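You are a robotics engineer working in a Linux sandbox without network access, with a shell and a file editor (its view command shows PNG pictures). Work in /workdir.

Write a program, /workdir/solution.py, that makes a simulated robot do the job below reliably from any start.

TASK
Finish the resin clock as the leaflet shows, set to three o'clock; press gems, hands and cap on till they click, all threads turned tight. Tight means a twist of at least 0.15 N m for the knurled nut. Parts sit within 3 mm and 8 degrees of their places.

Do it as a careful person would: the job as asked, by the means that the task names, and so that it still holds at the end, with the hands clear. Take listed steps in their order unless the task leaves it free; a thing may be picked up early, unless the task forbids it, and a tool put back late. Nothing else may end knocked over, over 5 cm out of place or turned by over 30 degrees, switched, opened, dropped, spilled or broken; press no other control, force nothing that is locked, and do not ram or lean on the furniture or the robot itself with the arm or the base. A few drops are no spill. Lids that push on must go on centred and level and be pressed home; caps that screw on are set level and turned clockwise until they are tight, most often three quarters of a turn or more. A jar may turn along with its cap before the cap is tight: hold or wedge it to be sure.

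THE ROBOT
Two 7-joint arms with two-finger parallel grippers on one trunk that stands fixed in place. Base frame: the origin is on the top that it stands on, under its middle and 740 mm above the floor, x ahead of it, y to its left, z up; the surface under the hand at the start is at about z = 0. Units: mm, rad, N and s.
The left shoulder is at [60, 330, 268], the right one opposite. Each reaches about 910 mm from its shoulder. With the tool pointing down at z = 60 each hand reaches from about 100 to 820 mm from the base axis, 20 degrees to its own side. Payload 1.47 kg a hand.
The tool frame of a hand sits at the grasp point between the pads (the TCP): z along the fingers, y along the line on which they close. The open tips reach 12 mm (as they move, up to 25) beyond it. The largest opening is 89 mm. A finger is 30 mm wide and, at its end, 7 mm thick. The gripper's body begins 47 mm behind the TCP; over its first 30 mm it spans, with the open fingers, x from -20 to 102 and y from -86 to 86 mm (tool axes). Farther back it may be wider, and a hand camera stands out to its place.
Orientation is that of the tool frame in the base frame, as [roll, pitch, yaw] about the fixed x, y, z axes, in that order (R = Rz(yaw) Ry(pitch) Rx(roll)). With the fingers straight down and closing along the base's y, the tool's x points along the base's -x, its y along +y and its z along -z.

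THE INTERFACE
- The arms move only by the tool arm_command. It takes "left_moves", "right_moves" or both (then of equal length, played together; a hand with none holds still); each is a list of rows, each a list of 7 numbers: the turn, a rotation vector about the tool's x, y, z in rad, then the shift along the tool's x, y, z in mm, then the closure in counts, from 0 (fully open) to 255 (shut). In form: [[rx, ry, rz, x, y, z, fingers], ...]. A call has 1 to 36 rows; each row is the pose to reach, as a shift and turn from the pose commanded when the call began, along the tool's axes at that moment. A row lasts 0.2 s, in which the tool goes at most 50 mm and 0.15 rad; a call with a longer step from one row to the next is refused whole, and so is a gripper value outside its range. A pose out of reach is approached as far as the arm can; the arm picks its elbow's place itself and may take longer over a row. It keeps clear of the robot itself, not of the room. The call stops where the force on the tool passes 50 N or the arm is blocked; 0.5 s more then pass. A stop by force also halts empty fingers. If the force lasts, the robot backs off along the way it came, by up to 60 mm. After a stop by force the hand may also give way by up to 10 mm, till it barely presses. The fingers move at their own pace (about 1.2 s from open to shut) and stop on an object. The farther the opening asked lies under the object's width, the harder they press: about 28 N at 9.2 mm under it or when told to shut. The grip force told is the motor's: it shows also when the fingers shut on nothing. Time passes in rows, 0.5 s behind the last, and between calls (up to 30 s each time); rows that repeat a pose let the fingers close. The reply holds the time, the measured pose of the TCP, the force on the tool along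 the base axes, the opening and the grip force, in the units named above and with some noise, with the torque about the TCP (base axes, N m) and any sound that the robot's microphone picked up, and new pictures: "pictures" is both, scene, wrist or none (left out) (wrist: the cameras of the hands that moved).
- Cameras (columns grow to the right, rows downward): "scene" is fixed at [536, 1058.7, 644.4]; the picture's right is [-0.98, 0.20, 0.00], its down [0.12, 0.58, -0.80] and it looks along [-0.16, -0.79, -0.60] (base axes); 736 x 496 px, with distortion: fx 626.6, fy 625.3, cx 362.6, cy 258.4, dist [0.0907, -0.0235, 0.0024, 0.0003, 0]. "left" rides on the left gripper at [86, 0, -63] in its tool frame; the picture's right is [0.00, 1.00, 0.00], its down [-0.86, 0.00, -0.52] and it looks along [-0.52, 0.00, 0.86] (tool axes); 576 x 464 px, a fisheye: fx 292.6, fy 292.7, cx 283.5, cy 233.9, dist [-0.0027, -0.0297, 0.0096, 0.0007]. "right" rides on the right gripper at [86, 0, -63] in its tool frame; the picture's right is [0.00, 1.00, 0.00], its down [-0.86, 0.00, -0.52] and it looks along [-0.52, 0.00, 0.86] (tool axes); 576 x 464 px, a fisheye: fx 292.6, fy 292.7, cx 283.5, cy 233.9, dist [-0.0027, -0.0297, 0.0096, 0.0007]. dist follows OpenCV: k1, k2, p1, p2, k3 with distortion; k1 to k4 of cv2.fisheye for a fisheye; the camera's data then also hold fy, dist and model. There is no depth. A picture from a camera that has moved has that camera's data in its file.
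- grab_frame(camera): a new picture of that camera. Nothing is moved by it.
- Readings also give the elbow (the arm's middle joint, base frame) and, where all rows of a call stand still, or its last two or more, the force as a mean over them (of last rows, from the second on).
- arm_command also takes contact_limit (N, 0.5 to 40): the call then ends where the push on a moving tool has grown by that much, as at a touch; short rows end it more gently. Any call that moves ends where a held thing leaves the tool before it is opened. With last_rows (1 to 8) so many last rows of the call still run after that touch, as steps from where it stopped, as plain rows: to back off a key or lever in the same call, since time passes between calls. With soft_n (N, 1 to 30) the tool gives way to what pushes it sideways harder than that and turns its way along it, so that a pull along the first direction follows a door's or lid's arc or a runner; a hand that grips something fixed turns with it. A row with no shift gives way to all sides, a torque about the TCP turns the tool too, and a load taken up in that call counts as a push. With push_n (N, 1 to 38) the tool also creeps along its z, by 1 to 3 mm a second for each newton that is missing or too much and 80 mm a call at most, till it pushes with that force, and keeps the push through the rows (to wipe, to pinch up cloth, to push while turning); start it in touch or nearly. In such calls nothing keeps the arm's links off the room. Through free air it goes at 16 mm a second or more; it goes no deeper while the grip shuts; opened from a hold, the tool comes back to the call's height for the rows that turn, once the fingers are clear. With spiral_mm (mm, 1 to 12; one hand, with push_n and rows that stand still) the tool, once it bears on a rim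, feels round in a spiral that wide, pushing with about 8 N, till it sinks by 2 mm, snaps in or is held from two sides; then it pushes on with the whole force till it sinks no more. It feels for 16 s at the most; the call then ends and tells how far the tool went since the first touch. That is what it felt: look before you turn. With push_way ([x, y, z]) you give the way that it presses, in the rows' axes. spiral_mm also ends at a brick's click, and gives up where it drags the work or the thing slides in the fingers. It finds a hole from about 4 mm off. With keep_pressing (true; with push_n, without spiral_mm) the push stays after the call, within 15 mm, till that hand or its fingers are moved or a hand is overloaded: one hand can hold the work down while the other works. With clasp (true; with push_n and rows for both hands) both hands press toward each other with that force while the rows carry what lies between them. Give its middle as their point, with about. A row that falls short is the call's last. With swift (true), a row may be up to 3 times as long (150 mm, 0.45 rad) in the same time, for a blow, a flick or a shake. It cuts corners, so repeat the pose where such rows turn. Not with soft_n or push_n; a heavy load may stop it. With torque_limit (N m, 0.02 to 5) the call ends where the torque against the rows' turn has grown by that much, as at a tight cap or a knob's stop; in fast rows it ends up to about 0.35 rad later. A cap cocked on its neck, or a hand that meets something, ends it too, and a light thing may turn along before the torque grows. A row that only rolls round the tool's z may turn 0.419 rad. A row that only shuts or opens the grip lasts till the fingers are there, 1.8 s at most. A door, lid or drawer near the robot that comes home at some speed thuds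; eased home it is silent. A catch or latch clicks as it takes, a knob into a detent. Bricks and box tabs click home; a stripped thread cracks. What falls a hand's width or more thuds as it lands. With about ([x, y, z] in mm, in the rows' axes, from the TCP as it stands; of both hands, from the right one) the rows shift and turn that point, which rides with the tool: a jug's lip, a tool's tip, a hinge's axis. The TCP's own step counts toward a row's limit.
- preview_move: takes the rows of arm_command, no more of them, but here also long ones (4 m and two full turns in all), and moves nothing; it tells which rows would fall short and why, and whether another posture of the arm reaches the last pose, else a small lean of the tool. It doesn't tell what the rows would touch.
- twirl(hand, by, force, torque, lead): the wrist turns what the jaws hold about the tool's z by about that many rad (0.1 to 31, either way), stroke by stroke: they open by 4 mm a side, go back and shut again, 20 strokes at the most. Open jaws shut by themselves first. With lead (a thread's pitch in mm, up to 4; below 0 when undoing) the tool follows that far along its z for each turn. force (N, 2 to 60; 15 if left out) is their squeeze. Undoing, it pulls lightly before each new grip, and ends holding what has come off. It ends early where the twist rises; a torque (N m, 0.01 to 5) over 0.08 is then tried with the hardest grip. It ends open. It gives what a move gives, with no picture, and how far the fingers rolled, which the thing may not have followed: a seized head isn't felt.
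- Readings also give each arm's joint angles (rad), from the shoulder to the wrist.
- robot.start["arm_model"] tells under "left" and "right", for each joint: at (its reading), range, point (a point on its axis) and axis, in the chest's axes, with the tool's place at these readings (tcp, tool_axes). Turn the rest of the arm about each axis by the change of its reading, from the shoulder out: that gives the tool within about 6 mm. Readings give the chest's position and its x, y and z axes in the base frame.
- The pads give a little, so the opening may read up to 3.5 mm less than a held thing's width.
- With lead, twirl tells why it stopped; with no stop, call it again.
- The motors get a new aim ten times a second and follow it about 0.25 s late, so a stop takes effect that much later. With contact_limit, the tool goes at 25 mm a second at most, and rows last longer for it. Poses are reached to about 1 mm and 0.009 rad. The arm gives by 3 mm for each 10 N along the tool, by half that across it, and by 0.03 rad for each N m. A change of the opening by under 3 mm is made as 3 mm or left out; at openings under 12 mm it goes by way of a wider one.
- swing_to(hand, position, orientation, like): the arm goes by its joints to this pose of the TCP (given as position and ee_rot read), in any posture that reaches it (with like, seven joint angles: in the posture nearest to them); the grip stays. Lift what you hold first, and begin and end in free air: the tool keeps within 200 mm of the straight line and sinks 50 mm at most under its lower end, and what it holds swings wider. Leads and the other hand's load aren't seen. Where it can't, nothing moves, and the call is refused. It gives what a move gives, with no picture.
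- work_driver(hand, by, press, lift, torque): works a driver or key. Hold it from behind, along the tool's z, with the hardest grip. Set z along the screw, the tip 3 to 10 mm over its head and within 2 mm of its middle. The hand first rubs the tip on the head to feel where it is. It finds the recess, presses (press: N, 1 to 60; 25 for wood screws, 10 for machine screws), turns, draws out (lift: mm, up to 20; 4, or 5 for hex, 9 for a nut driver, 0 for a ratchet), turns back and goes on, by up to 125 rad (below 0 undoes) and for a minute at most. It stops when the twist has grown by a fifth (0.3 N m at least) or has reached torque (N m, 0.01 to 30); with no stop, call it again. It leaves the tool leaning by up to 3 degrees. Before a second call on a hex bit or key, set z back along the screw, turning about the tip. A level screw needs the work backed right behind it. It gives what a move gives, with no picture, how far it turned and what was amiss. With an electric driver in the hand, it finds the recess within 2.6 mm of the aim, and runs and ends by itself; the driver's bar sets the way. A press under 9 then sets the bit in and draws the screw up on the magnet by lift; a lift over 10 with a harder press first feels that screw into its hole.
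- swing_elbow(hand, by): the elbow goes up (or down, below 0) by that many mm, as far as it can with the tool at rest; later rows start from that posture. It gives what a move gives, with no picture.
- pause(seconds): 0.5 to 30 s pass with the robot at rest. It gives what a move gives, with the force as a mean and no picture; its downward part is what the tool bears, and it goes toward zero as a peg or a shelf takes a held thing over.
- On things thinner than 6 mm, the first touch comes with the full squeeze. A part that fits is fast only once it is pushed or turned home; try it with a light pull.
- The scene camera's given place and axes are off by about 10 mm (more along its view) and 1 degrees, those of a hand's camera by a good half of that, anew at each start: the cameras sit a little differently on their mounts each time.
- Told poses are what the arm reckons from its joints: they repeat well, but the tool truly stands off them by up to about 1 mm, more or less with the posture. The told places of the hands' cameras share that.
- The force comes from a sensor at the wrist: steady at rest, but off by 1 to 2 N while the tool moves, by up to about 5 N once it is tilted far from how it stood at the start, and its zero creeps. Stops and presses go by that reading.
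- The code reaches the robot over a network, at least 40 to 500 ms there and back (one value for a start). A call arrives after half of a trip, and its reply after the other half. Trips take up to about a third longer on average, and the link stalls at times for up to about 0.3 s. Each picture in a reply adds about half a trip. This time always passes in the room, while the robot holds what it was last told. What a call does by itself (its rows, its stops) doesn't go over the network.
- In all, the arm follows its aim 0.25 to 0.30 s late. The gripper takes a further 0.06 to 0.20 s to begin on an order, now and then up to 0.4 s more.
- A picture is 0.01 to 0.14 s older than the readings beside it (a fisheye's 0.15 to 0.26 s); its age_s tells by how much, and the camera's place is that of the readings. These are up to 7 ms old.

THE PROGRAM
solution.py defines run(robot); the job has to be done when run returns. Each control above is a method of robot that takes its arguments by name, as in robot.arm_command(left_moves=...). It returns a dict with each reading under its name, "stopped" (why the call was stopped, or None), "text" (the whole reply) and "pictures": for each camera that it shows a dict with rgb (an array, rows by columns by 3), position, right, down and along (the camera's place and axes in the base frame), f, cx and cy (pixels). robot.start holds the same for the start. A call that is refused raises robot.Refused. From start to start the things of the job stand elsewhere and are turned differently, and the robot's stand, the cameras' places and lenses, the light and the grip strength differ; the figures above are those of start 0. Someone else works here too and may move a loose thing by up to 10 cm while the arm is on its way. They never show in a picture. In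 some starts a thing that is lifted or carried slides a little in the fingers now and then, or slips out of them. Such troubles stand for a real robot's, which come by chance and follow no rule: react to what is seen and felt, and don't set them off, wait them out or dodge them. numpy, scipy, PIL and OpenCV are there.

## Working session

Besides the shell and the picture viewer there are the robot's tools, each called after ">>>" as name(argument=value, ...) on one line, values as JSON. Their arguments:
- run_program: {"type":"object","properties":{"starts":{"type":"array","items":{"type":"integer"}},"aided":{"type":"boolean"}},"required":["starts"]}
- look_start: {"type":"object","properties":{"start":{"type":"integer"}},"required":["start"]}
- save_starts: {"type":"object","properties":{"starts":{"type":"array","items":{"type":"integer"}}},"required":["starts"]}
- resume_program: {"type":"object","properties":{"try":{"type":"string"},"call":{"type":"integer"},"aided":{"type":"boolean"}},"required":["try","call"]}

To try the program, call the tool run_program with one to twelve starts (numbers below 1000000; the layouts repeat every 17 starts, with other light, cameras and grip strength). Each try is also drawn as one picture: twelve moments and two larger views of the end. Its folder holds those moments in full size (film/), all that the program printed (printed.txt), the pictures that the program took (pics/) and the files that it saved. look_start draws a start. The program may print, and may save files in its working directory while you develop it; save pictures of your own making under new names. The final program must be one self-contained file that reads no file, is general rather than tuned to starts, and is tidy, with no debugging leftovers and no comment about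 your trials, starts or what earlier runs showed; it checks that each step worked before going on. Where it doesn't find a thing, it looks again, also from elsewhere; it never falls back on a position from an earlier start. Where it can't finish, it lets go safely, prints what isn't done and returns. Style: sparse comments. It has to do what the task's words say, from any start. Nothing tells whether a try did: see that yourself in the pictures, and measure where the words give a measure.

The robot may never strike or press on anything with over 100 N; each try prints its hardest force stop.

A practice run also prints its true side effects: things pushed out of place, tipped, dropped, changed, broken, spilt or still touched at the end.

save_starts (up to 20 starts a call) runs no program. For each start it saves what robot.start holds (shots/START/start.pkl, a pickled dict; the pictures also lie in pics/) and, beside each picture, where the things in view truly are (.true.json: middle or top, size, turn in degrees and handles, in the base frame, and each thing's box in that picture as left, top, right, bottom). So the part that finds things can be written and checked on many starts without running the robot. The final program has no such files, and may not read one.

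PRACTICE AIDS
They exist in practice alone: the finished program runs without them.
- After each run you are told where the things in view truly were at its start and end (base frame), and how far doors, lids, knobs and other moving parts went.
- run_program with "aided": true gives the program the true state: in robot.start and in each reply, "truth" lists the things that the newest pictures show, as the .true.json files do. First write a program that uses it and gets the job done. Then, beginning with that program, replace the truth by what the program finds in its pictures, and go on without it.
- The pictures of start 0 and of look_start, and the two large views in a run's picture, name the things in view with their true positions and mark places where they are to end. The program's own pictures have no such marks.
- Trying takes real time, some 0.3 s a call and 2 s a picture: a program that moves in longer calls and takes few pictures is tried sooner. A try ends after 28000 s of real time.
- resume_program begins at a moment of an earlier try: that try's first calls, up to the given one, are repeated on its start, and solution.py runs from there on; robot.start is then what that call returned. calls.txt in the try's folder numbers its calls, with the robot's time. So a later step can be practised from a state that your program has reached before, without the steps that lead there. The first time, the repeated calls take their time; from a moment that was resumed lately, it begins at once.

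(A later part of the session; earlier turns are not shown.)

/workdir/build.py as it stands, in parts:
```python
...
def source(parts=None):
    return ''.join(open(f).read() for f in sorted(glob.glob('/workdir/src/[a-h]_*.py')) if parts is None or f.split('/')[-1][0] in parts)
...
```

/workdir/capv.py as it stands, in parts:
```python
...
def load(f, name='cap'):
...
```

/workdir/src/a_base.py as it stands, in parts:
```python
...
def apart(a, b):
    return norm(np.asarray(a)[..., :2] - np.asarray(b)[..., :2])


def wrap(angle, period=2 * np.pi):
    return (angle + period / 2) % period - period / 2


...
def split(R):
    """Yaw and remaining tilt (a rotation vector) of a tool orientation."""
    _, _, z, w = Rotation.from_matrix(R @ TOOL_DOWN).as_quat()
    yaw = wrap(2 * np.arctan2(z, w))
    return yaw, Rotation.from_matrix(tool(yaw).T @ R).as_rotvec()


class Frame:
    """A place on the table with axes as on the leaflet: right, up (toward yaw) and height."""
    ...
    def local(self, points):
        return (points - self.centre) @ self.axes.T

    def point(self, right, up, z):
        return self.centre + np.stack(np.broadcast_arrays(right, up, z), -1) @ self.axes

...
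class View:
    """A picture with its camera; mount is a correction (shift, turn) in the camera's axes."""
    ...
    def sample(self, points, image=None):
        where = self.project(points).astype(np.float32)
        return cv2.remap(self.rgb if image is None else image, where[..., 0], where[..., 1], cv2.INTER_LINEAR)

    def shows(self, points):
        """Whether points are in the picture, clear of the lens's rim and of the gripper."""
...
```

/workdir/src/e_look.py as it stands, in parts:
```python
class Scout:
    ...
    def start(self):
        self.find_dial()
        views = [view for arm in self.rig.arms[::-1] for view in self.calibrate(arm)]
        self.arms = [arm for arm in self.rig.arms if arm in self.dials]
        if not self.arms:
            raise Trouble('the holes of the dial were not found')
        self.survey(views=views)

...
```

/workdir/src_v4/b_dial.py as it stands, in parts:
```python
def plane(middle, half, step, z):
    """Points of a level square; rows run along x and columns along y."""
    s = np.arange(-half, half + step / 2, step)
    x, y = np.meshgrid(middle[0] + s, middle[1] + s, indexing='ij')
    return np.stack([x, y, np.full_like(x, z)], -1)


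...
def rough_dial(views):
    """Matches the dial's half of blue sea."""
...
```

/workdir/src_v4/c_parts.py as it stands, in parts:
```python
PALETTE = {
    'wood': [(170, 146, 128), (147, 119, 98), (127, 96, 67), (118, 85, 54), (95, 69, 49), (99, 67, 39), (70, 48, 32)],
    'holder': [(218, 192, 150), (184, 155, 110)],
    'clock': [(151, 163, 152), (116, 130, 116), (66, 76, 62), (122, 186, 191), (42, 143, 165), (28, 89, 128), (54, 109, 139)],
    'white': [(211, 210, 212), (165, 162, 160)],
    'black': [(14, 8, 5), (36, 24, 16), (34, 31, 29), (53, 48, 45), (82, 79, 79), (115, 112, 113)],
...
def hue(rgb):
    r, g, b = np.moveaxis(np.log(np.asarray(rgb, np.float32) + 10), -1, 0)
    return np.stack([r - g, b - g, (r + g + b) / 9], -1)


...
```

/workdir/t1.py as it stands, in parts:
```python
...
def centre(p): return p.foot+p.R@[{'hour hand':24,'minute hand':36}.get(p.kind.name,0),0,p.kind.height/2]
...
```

View /workdir/runs/045_start49/film.png

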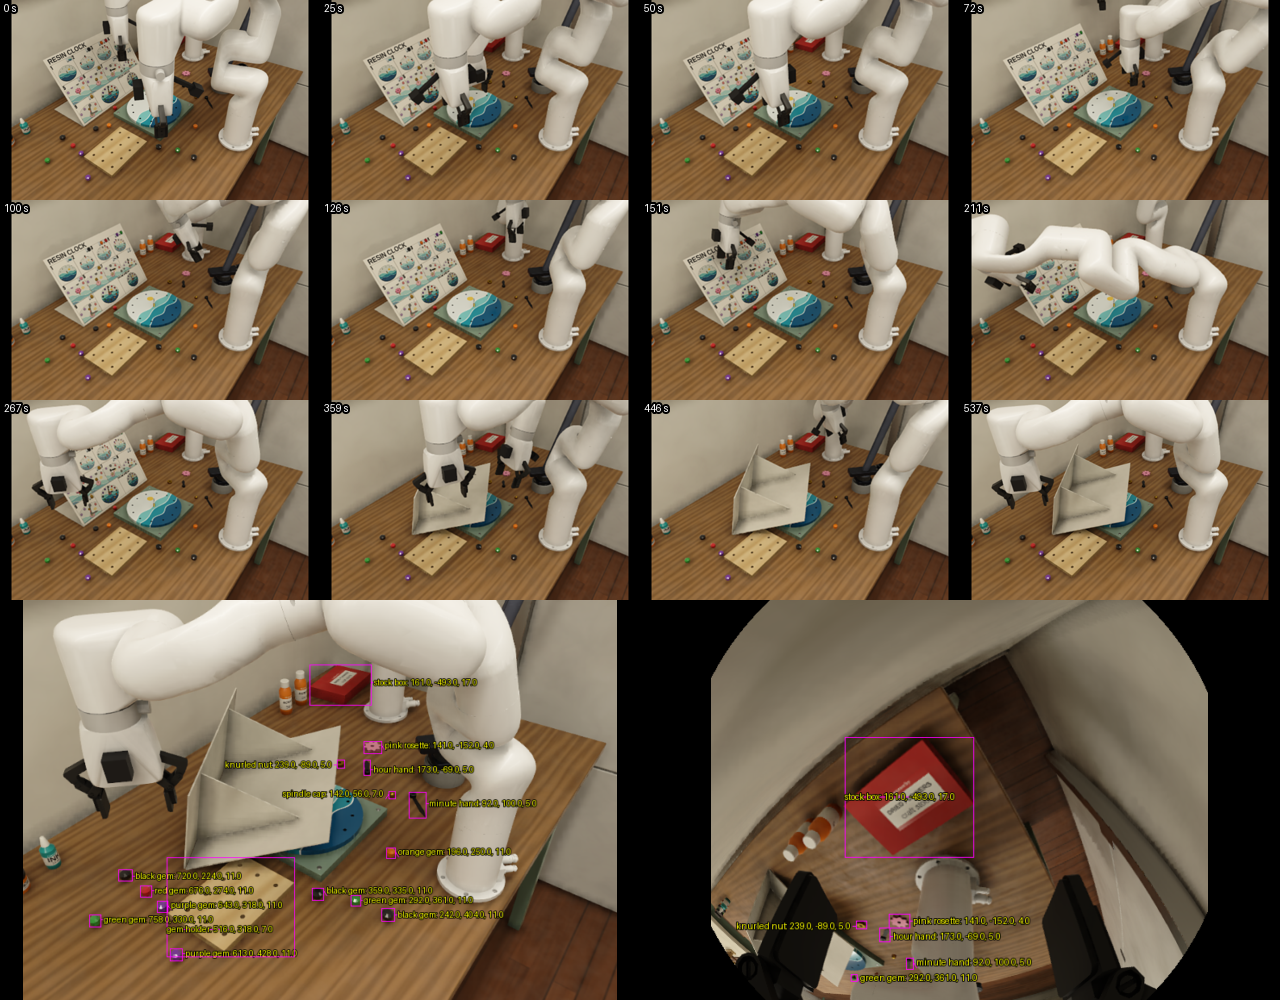

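```bash
cd /workdir; ls runs/045_start49/pics | head -30; cat off.py; ls shots | wc -l; ls shots
```

```text
000_left.json
000_left.png
000_right.json
000_right.png
000_scene.json
000_scene.png
013_right.json
013_right.png
015_right.json
015_right.png
019_right.json
019_right.png
023_right.json
023_right.png
027_right.json
027_right.png
039_left.json
039_left.png
041_left.json
041_left.png
046_left.json
046_left.png
050_left.json
050_left.png
054_left.json
054_left.png
067_left.json
067_left.png
070_left.json
070_left.png
import glob,re,sys,numpy as np,dev,build
exec(compile(build.source(),'b','exec'))
np.set_printoptions(suppress=True,precision=1,linewidth=200)
def setup(run):
    files=sorted(glob.glob(f'{run}/pics/*.png'),key=lambda f:int(f.split('/')[-1].split('_')[0]))
    dial=rough_dial([View(dev.pic(x)) for x in files[:3]]); cal={}
    for side in ('left','right'):
        fs=[x for x in files[3:] if side in x]; r=calibrate([View(dev.pic(x)) for x in fs[:5]],dial) or calibrate([View(dev.pic(x)) for x in fs[:8]],dial)
        if not r: continue
        m,d=r; vs=[View(dev.pic(x),m) for x in fs[:5]]; P=plane(d.point(-35,60,0),15,3.,32)
        cal[side]=m,210/np.median(np.vstack([v.sample(P)[v.shows(P)] for v in vs]),0)
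    calls=[0,0,0]+[int(re.search(r'#(\d+)',l)[1]) for l in open(run+'/log.txt') if "'pictures': 'wrist'" in l]
    def views(a,b): return [View(dev.pic(f),*cal['left' if 'left' in f else 'right']) for f,c in zip(files,calls) if a<=c<=b and 'scene' not in f]
    room=Room([],d); room.find_furniture(views(1,75)[3:])
    return room,views
def show(ps): 
    for p in ps: print('  ',p.kind.name,p.middle,round(np.degrees(p.yaw)%360),round(np.degrees(p.tilt)),round(p.match,2),round(p.score))
def crop(v,place,half=28,z=4):
    im=cv2.getRectSubPix(v.rgb,(2*half,2*half),tuple(map(float,v.project(place))))
    return cv2.resize(im,None,fx=z,fy=z,interpolation=cv2.INTER_CUBIC)
17
0
1
10
11
12
13
14
15
16
2
3
4
5
6
7
8
9
```

>>> save_starts(starts=[49,32,66,83,100,117,134,151,168,185,202,219,236,253,270,287,304,321,338,355])

```text
shots/49: start.pkl, pics/000_scene.true.json, pics/000_right.true.json, pics/000_left.true.json
shots/32: start.pkl, pics/000_scene.true.json, pics/000_right.true.json, pics/000_left.true.json
shots/66: start.pkl, pics/000_scene.true.json, pics/000_right.true.json, pics/000_left.true.json
shots/83: start.pkl, pics/000_scene.true.json, pics/000_right.true.json, pics/000_left.true.json
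shots/100: start.pkl, pics/000_scene.true.json, pics/000_right.true.json, pics/000_left.true.json
shots/117: start.pkl, pics/000_scene.true.json, pics/000_right.true.json, pics/000_left.true.json
shots/134: start.pkl, pics/000_scene.true.json, pics/000_right.true.json, pics/000_left.true.json
shots/151: start.pkl, pics/000_scene.true.json, pics/000_right.true.json, pics/000_left.true.json
shots/168: start.pkl, pics/000_scene.true.json, pics/000_right.true.json, pics/000_left.true.json
shots/185: start.pkl, pics/000_scene.true.json, pics/000_right.true.json, pics/000_left.true.json
shots/202: start.pkl, pics/000_scene.true.json, pics/000_right.true.json, pics/000_left.true.json
shots/219: start.pkl, pics/000_scene.true.json, pics/000_right.true.json, pics/000_left.true.json
shots/236: start.pkl, pics/000_scene.true.json, pics/000_right.true.json, pics/000_left.true.json
shots/253: start.pkl, pics/000_scene.true.json, pics/000_right.true.json, pics/000_left.true.json
shots/270: start.pkl, pics/000_scene.true.json, pics/000_right.true.json, pics/000_left.true.json
shots/287: start.pkl, pics/000_scene.true.json, pics/000_right.true.json, pics/000_left.true.json
shots/304: start.pkl, pics/000_scene.true.json, pics/000_right.true.json, pics/000_left.true.json
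shots/321: start.pkl, pics/000_scene.true.json, pics/000_right.true.json, pics/000_left.true.json
shots/338: start.pkl, pics/000_scene.true.json, pics/000_right.true.json, pics/000_left.true.json
shots/355: start.pkl, pics/000_scene.true.json, pics/000_right.true.json, pics/000_left.true.json
```

```bash
cd /workdir; cat > t13.py <<'EOF'
import glob,pickle,json,numpy as np,build,sys
exec(build.source())
np.set_printoptions(suppress=True,precision=1,linewidth=200)
for n in sorted(int(x.split('/')[1]) for x in glob.glob('shots/*')):
    if n%17!=15: continue
    st=pickle.load(open(f'shots/{n}/start.pkl','rb'))
    d=rough_dial([View(p) for p in st['pictures'].values()])
    print(n, d and (d.centre, round(np.degrees(wrap(d.yaw)))))
ims=[cv2.imread(f'shots/49/pics/000_{c}.png') for c in ('scene','left','right')]
ims=[cv2.resize(i,(int(i.shape[1]*464/i.shape[0]),464)) for i in ims]
cv2.imwrite('v/s49.png',np.hstack(ims))
print([t for t in json.load(open('shots/49/pics/000_scene.true.json')) if 'gem' not in t['name']] if isinstance(json.load(open('shots/49/pics/000_scene.true.json')),list) else json.load(open('shots/49/pics/000_scene.true.json')).keys())
EOF
python3 t13.py | cut -c1-1500
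```

```text
15 (array([335., 115.,   0.]), -40)
32 (array([355., 120.,   0.]), -45)
49 (array([310., 230.,   0.]), 105)
66 (array([350., 125.,   0.]), -65)
83 (array([345., 130.,   0.]), -50)
100 (array([345., 115.,   0.]), -45)
117 (array([340., 130.,   0.]), -50)
134 (array([345., 120.,   0.]), -45)
151 (array([350., 125.,   0.]), -45)
168 (array([330., 125.,   0.]), -40)
185 (array([350., 125.,   0.]), -45)
202 (array([345., 125.,   0.]), -45)
219 (array([345., 125.,   0.]), -45)
236 (array([345., 130.,   0.]), -50)
253 (array([340., 130.,   0.]), -45)
270 (array([350., 140.,   0.]), -55)
287 (array([345., 125.,   0.]), -45)
304 (array([345., 125.,   0.]), -45)
321 (array([350., 125.,   0.]), -40)
338 (array([340., 120.,   0.]), -45)
355 (array([990.,  15.,   0.]), -65)
dict_keys(['time_s', 'things'])
```

View /workdir/v/s49.png

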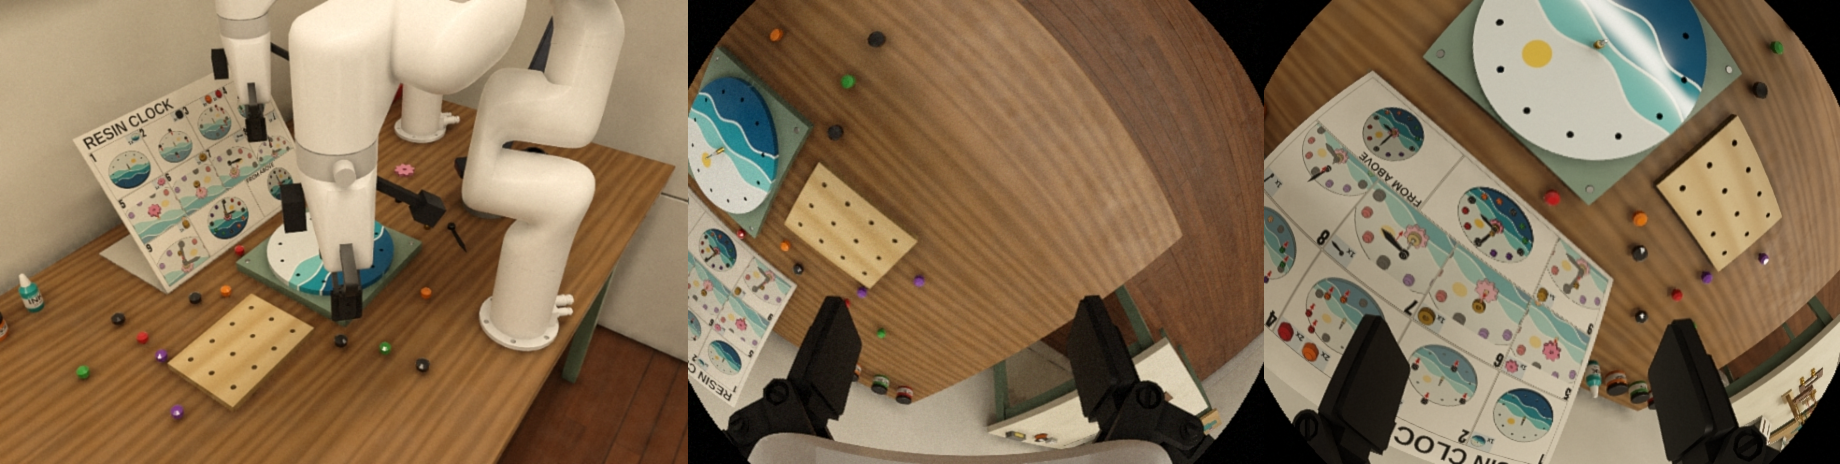

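>>> save_starts(starts=[400,401,402,403,404,405,406,407,408,409,410,411,412,413,414,415,416,417,418,419])

```text
shots/400: start.pkl, pics/000_scene.true.json, pics/000_right.true.json, pics/000_left.true.json
shots/401: start.pkl, pics/000_scene.true.json, pics/000_right.true.json, pics/000_left.true.json
shots/402: start.pkl, pics/000_scene.true.json, pics/000_right.true.json, pics/000_left.true.json
shots/403: start.pkl, pics/000_scene.true.json, pics/000_right.true.json, pics/000_left.true.json
shots/404: start.pkl, pics/000_scene.true.json, pics/000_right.true.json, pics/000_left.true.json
shots/405: start.pkl, pics/000_scene.true.json, pics/000_right.true.json, pics/000_left.true.json
shots/406: start.pkl, pics/000_scene.true.json, pics/000_right.true.json, pics/000_left.true.json
shots/407: start.pkl, pics/000_scene.true.json, pics/000_right.true.json, pics/000_left.true.json
shots/408: start.pkl, pics/000_scene.true.json, pics/000_right.true.json, pics/000_left.true.json
shots/409: start.pkl, pics/000_scene.true.json, pics/000_right.true.json, pics/000_left.true.json
shots/410: start.pkl, pics/000_scene.true.json, pics/000_right.true.json, pics/000_left.true.json
shots/411: start.pkl, pics/000_scene.true.json, pics/000_right.true.json, pics/000_left.true.json
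shots/412: start.pkl, pics/000_scene.true.json, pics/000_right.true.json, pics/000_left.true.json
shots/413: start.pkl, pics/000_scene.true.json, pics/000_right.true.json, pics/000_left.true.json
shots/414: start.pkl, pics/000_scene.true.json, pics/000_right.true.json, pics/000_left.true.json
shots/415: start.pkl, pics/000_scene.true.json, pics/000_right.true.json, pics/000_left.true.json
shots/416: start.pkl, pics/000_scene.true.json, pics/000_right.true.json, pics/000_left.true.json
shots/417: start.pkl, pics/000_scene.true.json, pics/000_right.true.json, pics/000_left.true.json
shots/418: start.pkl, pics/000_scene.true.json, pics/000_right.true.json, pics/000_left.true.json
shots/419: start.pkl, pics/000_scene.true.json, pics/000_right.true.json, pics/000_left.true.json
```

>>> save_starts(starts=[420,421,422,423,424,425,426,427,428,429,430,431,432,433,434,435,436,437,438,439])

```text
shots/420: start.pkl, pics/000_scene.true.json, pics/000_right.true.json, pics/000_left.true.json
shots/421: start.pkl, pics/000_scene.true.json, pics/000_right.true.json, pics/000_left.true.json
shots/422: start.pkl, pics/000_scene.true.json, pics/000_right.true.json, pics/000_left.true.json
shots/423: start.pkl, pics/000_scene.true.json, pics/000_right.true.json, pics/000_left.true.json
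shots/424: start.pkl, pics/000_scene.true.json, pics/000_right.true.json, pics/000_left.true.json
shots/425: start.pkl, pics/000_scene.true.json, pics/000_right.true.json, pics/000_left.true.json
shots/426: start.pkl, pics/000_scene.true.json, pics/000_right.true.json, pics/000_left.true.json
shots/427: start.pkl, pics/000_scene.true.json, pics/000_right.true.json, pics/000_left.true.json
shots/428: start.pkl, pics/000_scene.true.json, pics/000_right.true.json, pics/000_left.true.json
shots/429: start.pkl, pics/000_scene.true.json, pics/000_right.true.json, pics/000_left.true.json
shots/430: start.pkl, pics/000_scene.true.json, pics/000_right.true.json, pics/000_left.true.json
shots/431: start.pkl, pics/000_scene.true.json, pics/000_right.true.json, pics/000_left.true.json
shots/432: start.pkl, pics/000_scene.true.json, pics/000_right.true.json, pics/000_left.true.json
shots/433: start.pkl, pics/000_scene.true.json, pics/000_right.true.json, pics/000_left.true.json
shots/434: start.pkl, pics/000_scene.true.json, pics/000_right.true.json, pics/000_left.true.json
shots/435: start.pkl, pics/000_scene.true.json, pics/000_right.true.json, pics/000_left.true.json
shots/436: start.pkl, pics/000_scene.true.json, pics/000_right.true.json, pics/000_left.true.json
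shots/437: start.pkl, pics/000_scene.true.json, pics/000_right.true.json, pics/000_left.true.json
shots/438: start.pkl, pics/000_scene.true.json, pics/000_right.true.json, pics/000_left.true.json
shots/439: start.pkl, pics/000_scene.true.json, pics/000_right.true.json, pics/000_left.true.json
```

>>> save_starts(starts=[440,441,442,443,444,445,446,447,448,449,450,451,452,453,454,455,456,457,458,459])

```text
shots/440: start.pkl, pics/000_scene.true.json, pics/000_right.true.json, pics/000_left.true.json
shots/441: start.pkl, pics/000_scene.true.json, pics/000_right.true.json, pics/000_left.true.json
shots/442: start.pkl, pics/000_scene.true.json, pics/000_right.true.json, pics/000_left.true.json
shots/443: start.pkl, pics/000_scene.true.json, pics/000_right.true.json, pics/000_left.true.json
shots/444: start.pkl, pics/000_scene.true.json, pics/000_right.true.json, pics/000_left.true.json
shots/445: start.pkl, pics/000_scene.true.json, pics/000_right.true.json, pics/000_left.true.json
shots/446: start.pkl, pics/000_scene.true.json, pics/000_right.true.json, pics/000_left.true.json
shots/447: start.pkl, pics/000_scene.true.json, pics/000_right.true.json, pics/000_left.true.json
shots/448: start.pkl, pics/000_scene.true.json, pics/000_right.true.json, pics/000_left.true.json
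shots/449: start.pkl, pics/000_scene.true.json, pics/000_right.true.json, pics/000_left.true.json
shots/450: start.pkl, pics/000_scene.true.json, pics/000_right.true.json, pics/000_left.true.json
shots/451: start.pkl, pics/000_scene.true.json, pics/000_right.true.json, pics/000_left.true.json
shots/452: start.pkl, pics/000_scene.true.json, pics/000_right.true.json, pics/000_left.true.json
shots/453: start.pkl, pics/000_scene.true.json, pics/000_right.true.json, pics/000_left.true.json
shots/454: start.pkl, pics/000_scene.true.json, pics/000_right.true.json, pics/000_left.true.json
shots/455: start.pkl, pics/000_scene.true.json, pics/000_right.true.json, pics/000_left.true.json
shots/456: start.pkl, pics/000_scene.true.json, pics/000_right.true.json, pics/000_left.true.json
shots/457: start.pkl, pics/000_scene.true.json, pics/000_right.true.json, pics/000_left.true.json
shots/458: start.pkl, pics/000_scene.true.json, pics/000_right.true.json, pics/000_left.true.json
shots/459: start.pkl, pics/000_scene.true.json, pics/000_right.true.json, pics/000_left.true.json
```

>>> save_starts(starts=[460,461,462,463,464,465,466,467,468,469,470,471,472,473,474,475,476,477,478,479])

```text
shots/460: start.pkl, pics/000_scene.true.json, pics/000_right.true.json, pics/000_left.true.json
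shots/461: start.pkl, pics/000_scene.true.json, pics/000_right.true.json, pics/000_left.true.json
shots/462: start.pkl, pics/000_scene.true.json, pics/000_right.true.json, pics/000_left.true.json
shots/463: start.pkl, pics/000_scene.true.json, pics/000_right.true.json, pics/000_left.true.json
shots/464: start.pkl, pics/000_scene.true.json, pics/000_right.true.json, pics/000_left.true.json
shots/465: start.pkl, pics/000_scene.true.json, pics/000_right.true.json, pics/000_left.true.json
shots/466: start.pkl, pics/000_scene.true.json, pics/000_right.true.json, pics/000_left.true.json
shots/467: start.pkl, pics/000_scene.true.json, pics/000_right.true.json, pics/000_left.true.json
shots/468: start.pkl, pics/000_scene.true.json, pics/000_right.true.json, pics/000_left.true.json
shots/469: start.pkl, pics/000_scene.true.json, pics/000_right.true.json, pics/000_left.true.json
shots/470: start.pkl, pics/000_scene.true.json, pics/000_right.true.json, pics/000_left.true.json
shots/471: start.pkl, pics/000_scene.true.json, pics/000_right.true.json, pics/000_left.true.json
shots/472: start.pkl, pics/000_scene.true.json, pics/000_right.true.json, pics/000_left.true.json
shots/473: start.pkl, pics/000_scene.true.json, pics/000_right.true.json, pics/000_left.true.json
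shots/474: start.pkl, pics/000_scene.true.json, pics/000_right.true.json, pics/000_left.true.json
shots/475: start.pkl, pics/000_scene.true.json, pics/000_right.true.json, pics/000_left.true.json
shots/476: start.pkl, pics/000_scene.true.json, pics/000_right.true.json, pics/000_left.true.json
shots/477: start.pkl, pics/000_scene.true.json, pics/000_right.true.json, pics/000_left.true.json
shots/478: start.pkl, pics/000_scene.true.json, pics/000_right.true.json, pics/000_left.true.json
shots/479: start.pkl, pics/000_scene.true.json, pics/000_right.true.json, pics/000_left.true.json
```

>>> save_starts(starts=[480,481,482,483,484,485,486,487,488,489,490,491,492,493,494,495,496,497,498,499])

```text
shots/480: start.pkl, pics/000_scene.true.json, pics/000_right.true.json, pics/000_left.true.json
shots/481: start.pkl, pics/000_scene.true.json, pics/000_right.true.json, pics/000_left.true.json
shots/482: start.pkl, pics/000_scene.true.json, pics/000_right.true.json, pics/000_left.true.json
shots/483: start.pkl, pics/000_scene.true.json, pics/000_right.true.json, pics/000_left.true.json
shots/484: start.pkl, pics/000_scene.true.json, pics/000_right.true.json, pics/000_left.true.json
shots/485: start.pkl, pics/000_scene.true.json, pics/000_right.true.json, pics/000_left.true.json
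shots/486: start.pkl, pics/000_scene.true.json, pics/000_right.true.json, pics/000_left.true.json
shots/487: start.pkl, pics/000_scene.true.json, pics/000_right.true.json, pics/000_left.true.json
shots/488: start.pkl, pics/000_scene.true.json, pics/000_right.true.json, pics/000_left.true.json
shots/489: start.pkl, pics/000_scene.true.json, pics/000_right.true.json, pics/000_left.true.json
shots/490: start.pkl, pics/000_scene.true.json, pics/000_right.true.json, pics/000_left.true.json
shots/491: start.pkl, pics/000_scene.true.json, pics/000_right.true.json, pics/000_left.true.json
shots/492: start.pkl, pics/000_scene.true.json, pics/000_right.true.json, pics/000_left.true.json
shots/493: start.pkl, pics/000_scene.true.json, pics/000_right.true.json, pics/000_left.true.json
shots/494: start.pkl, pics/000_scene.true.json, pics/000_right.true.json, pics/000_left.true.json
shots/495: start.pkl, pics/000_scene.true.json, pics/000_right.true.json, pics/000_left.true.json
shots/496: start.pkl, pics/000_scene.true.json, pics/000_right.true.json, pics/000_left.true.json
shots/497: start.pkl, pics/000_scene.true.json, pics/000_right.true.json, pics/000_left.true.json
shots/498: start.pkl, pics/000_scene.true.json, pics/000_right.true.json, pics/000_left.true.json
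shots/499: start.pkl, pics/000_scene.true.json, pics/000_right.true.json, pics/000_left.true.json
```

>>> save_starts(starts=[500,501,502,503,504,505,506,507,508,509,510,511,512,513,514,515,516,517,518,519])

```text
shots/500: start.pkl, pics/000_scene.true.json, pics/000_right.true.json, pics/000_left.true.json
shots/501: start.pkl, pics/000_scene.true.json, pics/000_right.true.json, pics/000_left.true.json
shots/502: start.pkl, pics/000_scene.true.json, pics/000_right.true.json, pics/000_left.true.json
shots/503: start.pkl, pics/000_scene.true.json, pics/000_right.true.json, pics/000_left.true.json
shots/504: start.pkl, pics/000_scene.true.json, pics/000_right.true.json, pics/000_left.true.json
shots/505: start.pkl, pics/000_scene.true.json, pics/000_right.true.json, pics/000_left.true.json
shots/506: start.pkl, pics/000_scene.true.json, pics/000_right.true.json, pics/000_left.true.json
shots/507: start.pkl, pics/000_scene.true.json, pics/000_right.true.json, pics/000_left.true.json
shots/508: start.pkl, pics/000_scene.true.json, pics/000_right.true.json, pics/000_left.true.json
shots/509: start.pkl, pics/000_scene.true.json, pics/000_right.true.json, pics/000_left.true.json
shots/510: start.pkl, pics/000_scene.true.json, pics/000_right.true.json, pics/000_left.true.json
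shots/511: start.pkl, pics/000_scene.true.json, pics/000_right.true.json, pics/000_left.true.json
shots/512: start.pkl, pics/000_scene.true.json, pics/000_right.true.json, pics/000_left.true.json
shots/513: start.pkl, pics/000_scene.true.json, pics/000_right.true.json, pics/000_left.true.json
shots/514: start.pkl, pics/000_scene.true.json, pics/000_right.true.json, pics/000_left.true.json
shots/515: start.pkl, pics/000_scene.true.json, pics/000_right.true.json, pics/000_left.true.json
shots/516: start.pkl, pics/000_scene.true.json, pics/000_right.true.json, pics/000_left.true.json
shots/517: start.pkl, pics/000_scene.true.json, pics/000_right.true.json, pics/000_left.true.json
shots/518: start.pkl, pics/000_scene.true.json, pics/000_right.true.json, pics/000_left.true.json
shots/519: start.pkl, pics/000_scene.true.json, pics/000_right.true.json, pics/000_left.true.json
```

>>> save_starts(starts=[520,521,522,523,524,525,526,527,528,529,530,531,532,533,534,535,536,537,538,539])

```text
shots/520: start.pkl, pics/000_scene.true.json, pics/000_right.true.json, pics/000_left.true.json
shots/521: start.pkl, pics/000_scene.true.json, pics/000_right.true.json, pics/000_left.true.json
shots/522: start.pkl, pics/000_scene.true.json, pics/000_right.true.json, pics/000_left.true.json
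shots/523: start.pkl, pics/000_scene.true.json, pics/000_right.true.json, pics/000_left.true.json
shots/524: start.pkl, pics/000_scene.true.json, pics/000_right.true.json, pics/000_left.true.json
shots/525: start.pkl, pics/000_scene.true.json, pics/000_right.true.json, pics/000_left.true.json
shots/526: start.pkl, pics/000_scene.true.json, pics/000_right.true.json, pics/000_left.true.json
shots/527: start.pkl, pics/000_scene.true.json, pics/000_right.true.json, pics/000_left.true.json
shots/528: start.pkl, pics/000_scene.true.json, pics/000_right.true.json, pics/000_left.true.json
shots/529: start.pkl, pics/000_scene.true.json, pics/000_right.true.json, pics/000_left.true.json
shots/530: start.pkl, pics/000_scene.true.json, pics/000_right.true.json, pics/000_left.true.json
shots/531: start.pkl, pics/000_scene.true.json, pics/000_right.true.json, pics/000_left.true.json
shots/532: start.pkl, pics/000_scene.true.json, pics/000_right.true.json, pics/000_left.true.json
shots/533: start.pkl, pics/000_scene.true.json, pics/000_right.true.json, pics/000_left.true.json
shots/534: start.pkl, pics/000_scene.true.json, pics/000_right.true.json, pics/000_left.true.json
shots/535: start.pkl, pics/000_scene.true.json, pics/000_right.true.json, pics/000_left.true.json
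shots/536: start.pkl, pics/000_scene.true.json, pics/000_right.true.json, pics/000_left.true.json
shots/537: start.pkl, pics/000_scene.true.json, pics/000_right.true.json, pics/000_left.true.json
shots/538: start.pkl, pics/000_scene.true.json, pics/000_right.true.json, pics/000_left.true.json
shots/539: start.pkl, pics/000_scene.true.json, pics/000_right.true.json, pics/000_left.true.json
```

>>> save_starts(starts=[540,541,542,543,544,545,546,547,548,549,550,551,552,553,554,555,556,557,558,559])

```text
shots/540: start.pkl, pics/000_scene.true.json, pics/000_right.true.json, pics/000_left.true.json
shots/541: start.pkl, pics/000_scene.true.json, pics/000_right.true.json, pics/000_left.true.json
shots/542: start.pkl, pics/000_scene.true.json, pics/000_right.true.json, pics/000_left.true.json
shots/543: start.pkl, pics/000_scene.true.json, pics/000_right.true.json, pics/000_left.true.json
shots/544: start.pkl, pics/000_scene.true.json, pics/000_right.true.json, pics/000_left.true.json
shots/545: start.pkl, pics/000_scene.true.json, pics/000_right.true.json, pics/000_left.true.json
shots/546: start.pkl, pics/000_scene.true.json, pics/000_right.true.json, pics/000_left.true.json
shots/547: start.pkl, pics/000_scene.true.json, pics/000_right.true.json, pics/000_left.true.json
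shots/548: start.pkl, pics/000_scene.true.json, pics/000_right.true.json, pics/000_left.true.json
shots/549: start.pkl, pics/000_scene.true.json, pics/000_right.true.json, pics/000_left.true.json
shots/550: start.pkl, pics/000_scene.true.json, pics/000_right.true.json, pics/000_left.true.json
shots/551: start.pkl, pics/000_scene.true.json, pics/000_right.true.json, pics/000_left.true.json
shots/552: start.pkl, pics/000_scene.true.json, pics/000_right.true.json, pics/000_left.true.json
shots/553: start.pkl, pics/000_scene.true.json, pics/000_right.true.json, pics/000_left.true.json
shots/554: start.pkl, pics/000_scene.true.json, pics/000_right.true.json, pics/000_left.true.json
shots/555: start.pkl, pics/000_scene.true.json, pics/000_right.true.json, pics/000_left.true.json
shots/556: start.pkl, pics/000_scene.true.json, pics/000_right.true.json, pics/000_left.true.json
shots/557: start.pkl, pics/000_scene.true.json, pics/000_right.true.json, pics/000_left.true.json
shots/558: start.pkl, pics/000_scene.true.json, pics/000_right.true.json, pics/000_left.true.json
shots/559: start.pkl, pics/000_scene.true.json, pics/000_right.true.json, pics/000_left.true.json
```

```bash
cd /workdir; cat dev.py | head -30; du -sh shots; df -h . | tail -1
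```

```text
import numpy as np
def brief(r, h, tag=''):
    skip = ('chest', 'elbow', 'joint', 'ee_rot', 'wrist_force')
    other = 'right' if h == 'left' else 'left'
    print(tag, ' | '.join(l.replace(h + '_', '').replace('wrist_','').replace('finger_','') for l in r['text'].split('\n') if not any(k in l.split(':')[0] for k in skip) and not l.startswith(other + '_')).replace('the commanded pose now lies on the row\'s line, as far along as the tool got','').replace('the force on the tool changed by as much as was asked','touch'))
import json, cv2, glob, pickle
def pic(f):
    f=f.replace('.png','')
    d=json.load(open(f+'.json')); d['rgb']=cv2.imread(f+'.png')[...,::-1].copy(); return d
760M	shots
/dev/vda        252G  8.9G   73G  11% /
```

```bash
cd /workdir; cat > t14.py <<'EOF'
import glob,pickle,json,re,numpy as np,build,sys
exec(build.source())
np.set_printoptions(suppress=True,precision=1,linewidth=200)
res={}; S={}
for n in sorted(int(x.split('/')[1]) for x in glob.glob('shots/*')):
    st=pickle.load(open(f'shots/{n}/start.pkl','rb'))
    d=rough_dial([View(p) for p in st['pictures'].values()])
    res[n]=(*d.centre[:2],wrap(d.yaw)) if d else (np.nan,)*3
    S[n]=(st['left_position'],st['right_position'])
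T={}
for L in range(17):
    A=np.array([v for n,v in res.items() if n%17==L]); m=np.nanmedian(A,0); m[2]=round(m[2]/(np.pi/4))*np.pi/4; T[L]=m
    F=Frame(*m)
    P=np.array([S[n] for n in S if n%17==L]); Q=F.local(P)
    print(L,m[:2],round(np.degrees(m[2])),'bad',[(n,round(apart(v,m)),round(np.degrees(wrap(v[2]-m[2])))) if v[0]==v[0] else (n,None) for n,v in res.items() if n%17==L and not (apart(v,m)<25 and abs(wrap(v[2]-m[2]))<0.18)], 'up max',Q[...,1].max(0),'L',P[:,0].mean(0),P[:,0].std(0).max().round(),'R',P[:,1].mean(0))
pickle.dump(T,open('dials.pkl','wb'))
EOF
python3 t14.py
```

```text
0 [415. 195.] -45 bad [] up max [-153.7  201.9] L [384.5 451.5 320.8] 44.0 R [456.4  20.4 296.9]
1 [ 312.5 -222.5] 0 bad [] up max [149.3 105.1] L [408.4 -57.2 308.8] 45.0 R [ 379.7 -502.7  308. ]
2 [ 355. -270.] 0 bad [(495, 30, -5), (529, 30, -5)] up max [182.  114.1] L [450.4  43.4 296.3] 57.0 R [ 432.2 -379.9  303.1]
3 [ 360. -170.] 0 bad [] up max [103.4  49.6] L [411.2 -27.8 307.4] 56.0 R [ 389.9 -464.7  310.6]
4 [ 372.5 -152.5] 45 bad [] up max [209.1 -49. ] L [393.8  59.1 306.7] 38.0 R [ 397.6 -283.5  310.7]
5 [ 360. -170.] 0 bad [] up max [180.6 127.2] L [432.6  35.8 300.8] 59.0 R [ 424.4 -385.4  291.4]
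6 [ 355. -175.] 0 bad [] up max [108.3 130.7] L [425.   37.  309.3] 37.0 R [ 406.4 -335.   304.9]
7 [415. 190.] -45 bad [] up max [-170.   191.3] L [381.6 494.6 326.7] 39.0 R [420.6  44.2 313. ]
8 [ 410. -185.] 45 bad [] up max [ 162.8 -166. ] L [446.8 -30.8 302.2] 39.0 R [ 399.1 -477.9  318.6]
9 [ 375. -220.] 45 bad [(400, 103, -175)] up max [ 211.8 -126.1] L [433.6 -47.6 298.3] 40.0 R [ 378.3 -496.6  322.4]
10 [ 375. -220.] 45 bad [] up max [ 217.7 -121.5] L [460.2 -40.5 287.9] 43.0 R [ 375.8 -497.9  322.1]
11 [ 305. -220.] 0 bad [] up max [145.9 162.8] L [387.   92.1 318.2] 26.0 R [ 398.5 -248.7  315.9]
12 [ 375. -220.] 45 bad [(556, 111, -175)] up max [ 209.9 -124.5] L [440.7 -41.9 282.6] 36.0 R [ 394.7 -484.   316.8]
13 [415. 195.] -45 bad [] up max [-178.7  170.6] L [382.1 476.2 323.9] 49.0 R [434.3  35.9 316.2]
14 [ 355. -270.] 0 bad [] up max [108.1  98.2] L [422.  -32.7 311.5] 48.0 R [ 402.7 -491.2  310. ]
15 [345. 125.] -45 bad [(49, 111, 150), (66, 5, -20), (355, 654, -20)] up max [-139.2  187.5] L [395.3 456.9 313.5] 53.0 R [443.7  24.9 307.4]
16 [ 355. -270.] 0 bad [] up max [147.2  65.1] L [408.3 -31.1 313.4] 59.0 R [ 352.2 -507.7  341.2]
```

```bash
cd /workdir; cat > t15.py <<'EOF'
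import cv2,numpy as np,sys
rows=[]
for n in sys.argv[1:]:
    ims=[cv2.imread(f'shots/{n}/pics/000_{c}.png') for c in ('scene','left','right')]
    rows.append(np.hstack([cv2.resize(i,(int(i.shape[1]*300/i.shape[0]),300),interpolation=cv2.INTER_AREA) for i in ims]))
w=min(r.shape[1] for r in rows)
cv2.imwrite('v/s.png',np.vstack([r[:,:w] for r in rows]))
EOF
python3 t15.py 400 556 355 495 66
```

```text
(no output)
```

View /workdir/v/s.png

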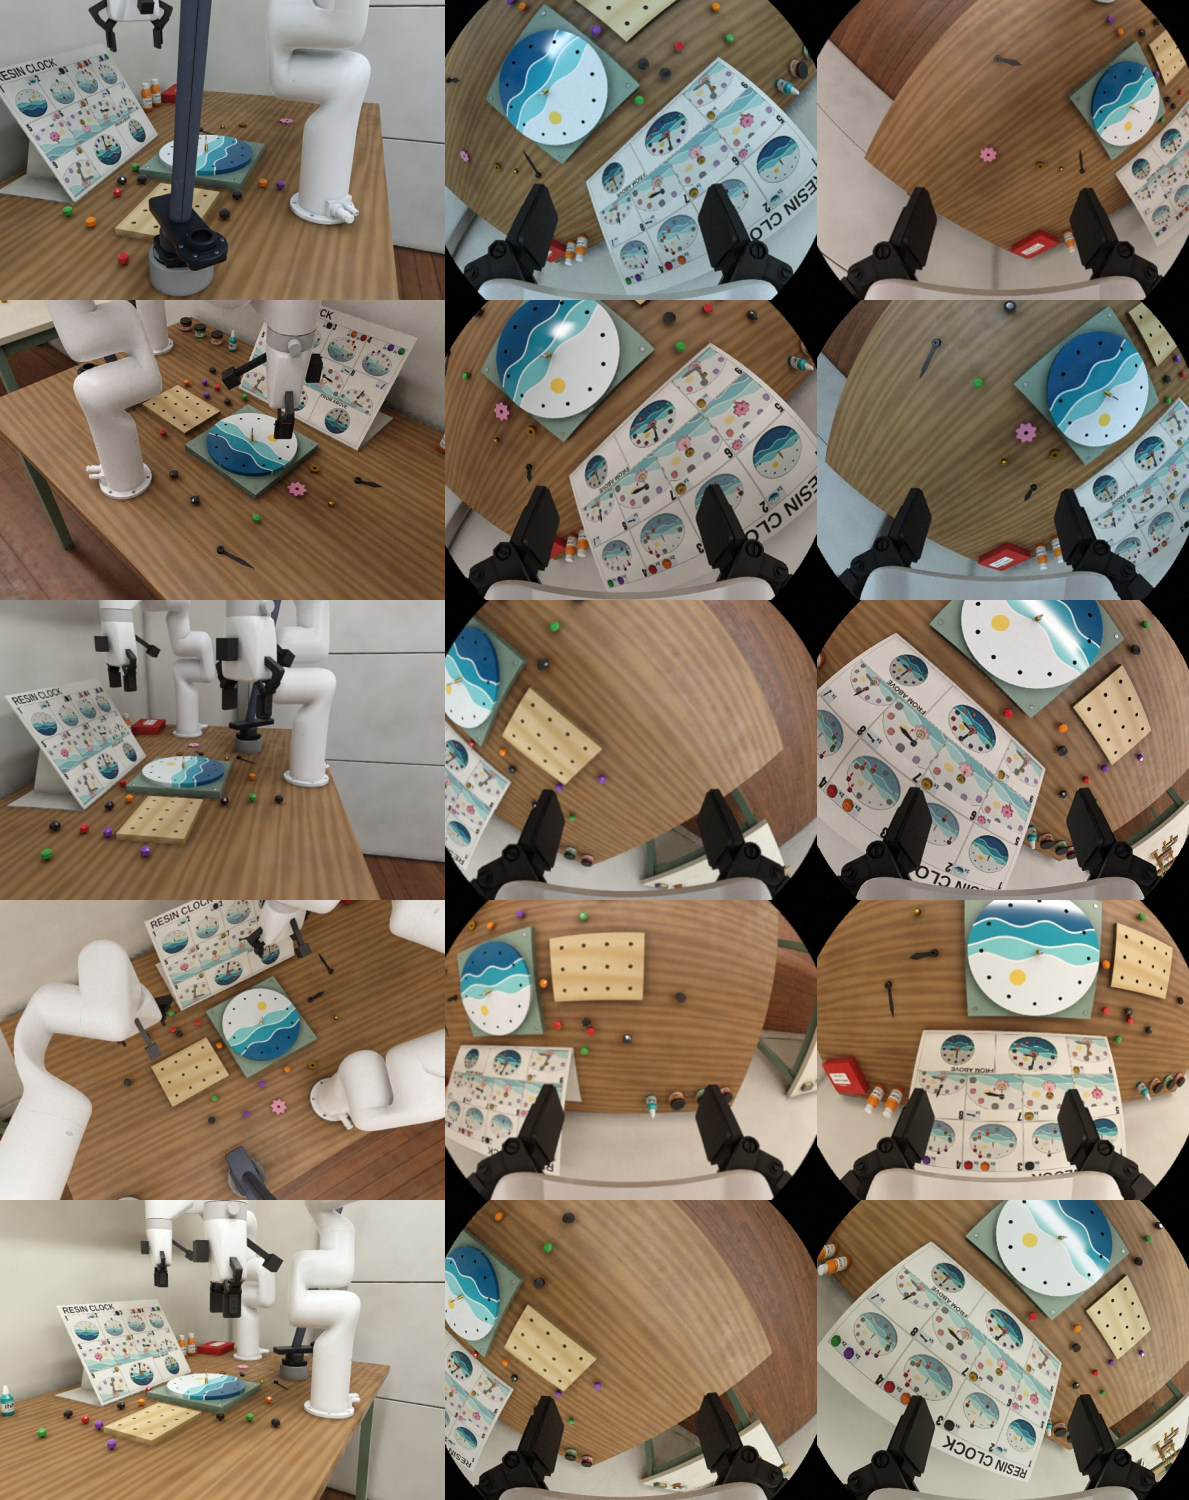

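```bash
cd /workdir; cat > t16.py <<'EOF'
import glob,pickle,json,re,numpy as np,build,sys,time
exec(build.source())
np.set_printoptions(suppress=True,precision=2,linewidth=200)
T=pickle.load(open('dials.pkl','rb'))
N=sorted(int(x.split('/')[1]) for x in glob.glob('shots/*'))
# chroma of regions relative to the sky, per view
rows={k:[] for k in ('sky','wood','plate','turq','teal','blue')}
for n in N:
    st=pickle.load(open(f'shots/{n}/start.pkl','rb')); F=Frame(*T[n%17])
    for name,p in st['pictures'].items():
        if name=='scene': continue
        v=View(p)
        def med(P):
            ok=v.shows(P)
            return np.median(hue(v.sample(P))[ok],0) if ok.mean()>0.9 else np.full(3,np.nan)
        sky=med(plane(F.point(-35,60,0),15,3.,32))
        rows['sky'].append(sky)
        rows['wood'].append(med(plane(F.point(230,40,0),40,5.,0))-sky)
        rows['plate'].append(med(plane(F.point(105,105,0),8,2.,20))-sky)
        rows['turq'].append(med(plane(F.point(50,-5,0),8,2.,32))-sky)
        rows['teal'].append(med(plane(F.point(0,-45,0),8,2.,32))-sky)
        rows['blue'].append(med(plane(F.point(30,-85,0),8,2.,32))-sky)
for k,v in rows.items():
    v=np.array(v); v=v[~np.isnan(v).any(1)]
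    print(k,len(v),*np.percentile(v,[1,10,50,90,99],0))
for k in ('wood','clock','white'): print(k,hue(PALETTE[k])-hue([210,210,210]))
EOF
python3 t16.py
```

```text
sky 393 [-0.12 -0.08  1.72] [-0.04 -0.06  1.76] [-0.   -0.02  1.8 ] [0.03 0.02 1.83] [0.06 0.04 1.86]
wood 237 [ 0.24 -0.45 -0.34] [ 0.27 -0.43 -0.32] [ 0.3  -0.39 -0.29] [ 0.33 -0.33 -0.26] [ 0.35 -0.28 -0.24]
plate 370 [-0.14 -0.14 -0.23] [-0.12 -0.12 -0.19] [-0.11 -0.1  -0.17] [-0.08 -0.08 -0.15] [ 0.01 -0.01 -0.01]
turq 368 [-0.45 -0.01 -0.13] [-0.42  0.   -0.11] [-0.4   0.01 -0.09] [-0.32  0.02 -0.07] [-0.01  0.04  0.04]
teal 368 [-1.26  0.05 -0.37] [-1.17  0.1  -0.3 ] [-0.96  0.12 -0.24] [-0.55  0.14 -0.19] [-0.09  0.32 -0.02]
blue 301 [-1.3   0.03 -0.45] [-1.02  0.26 -0.42] [-0.86  0.33 -0.36] [-0.49  0.37 -0.27] [-0.    0.4   0.05]
wood [[ 0.14 -0.12 -0.11]
 [ 0.2  -0.18 -0.18]
 [ 0.26 -0.32 -0.25]
 [ 0.3  -0.39 -0.29]
 [ 0.28 -0.29 -0.34]
 [ 0.35 -0.45 -0.36]
 [ 0.32 -0.32 -0.44]]
clock [[-0.07 -0.07 -0.1 ]
 [-0.11 -0.11 -0.17]
 [-0.12 -0.18 -0.35]
 [-0.4   0.03 -0.08]
 [-1.08  0.13 -0.23]
 [-0.96  0.33 -0.34]
 [-0.62  0.22 -0.25]]
white [[ 0.    0.01  0.  ]
 [ 0.02 -0.01 -0.08]]
```

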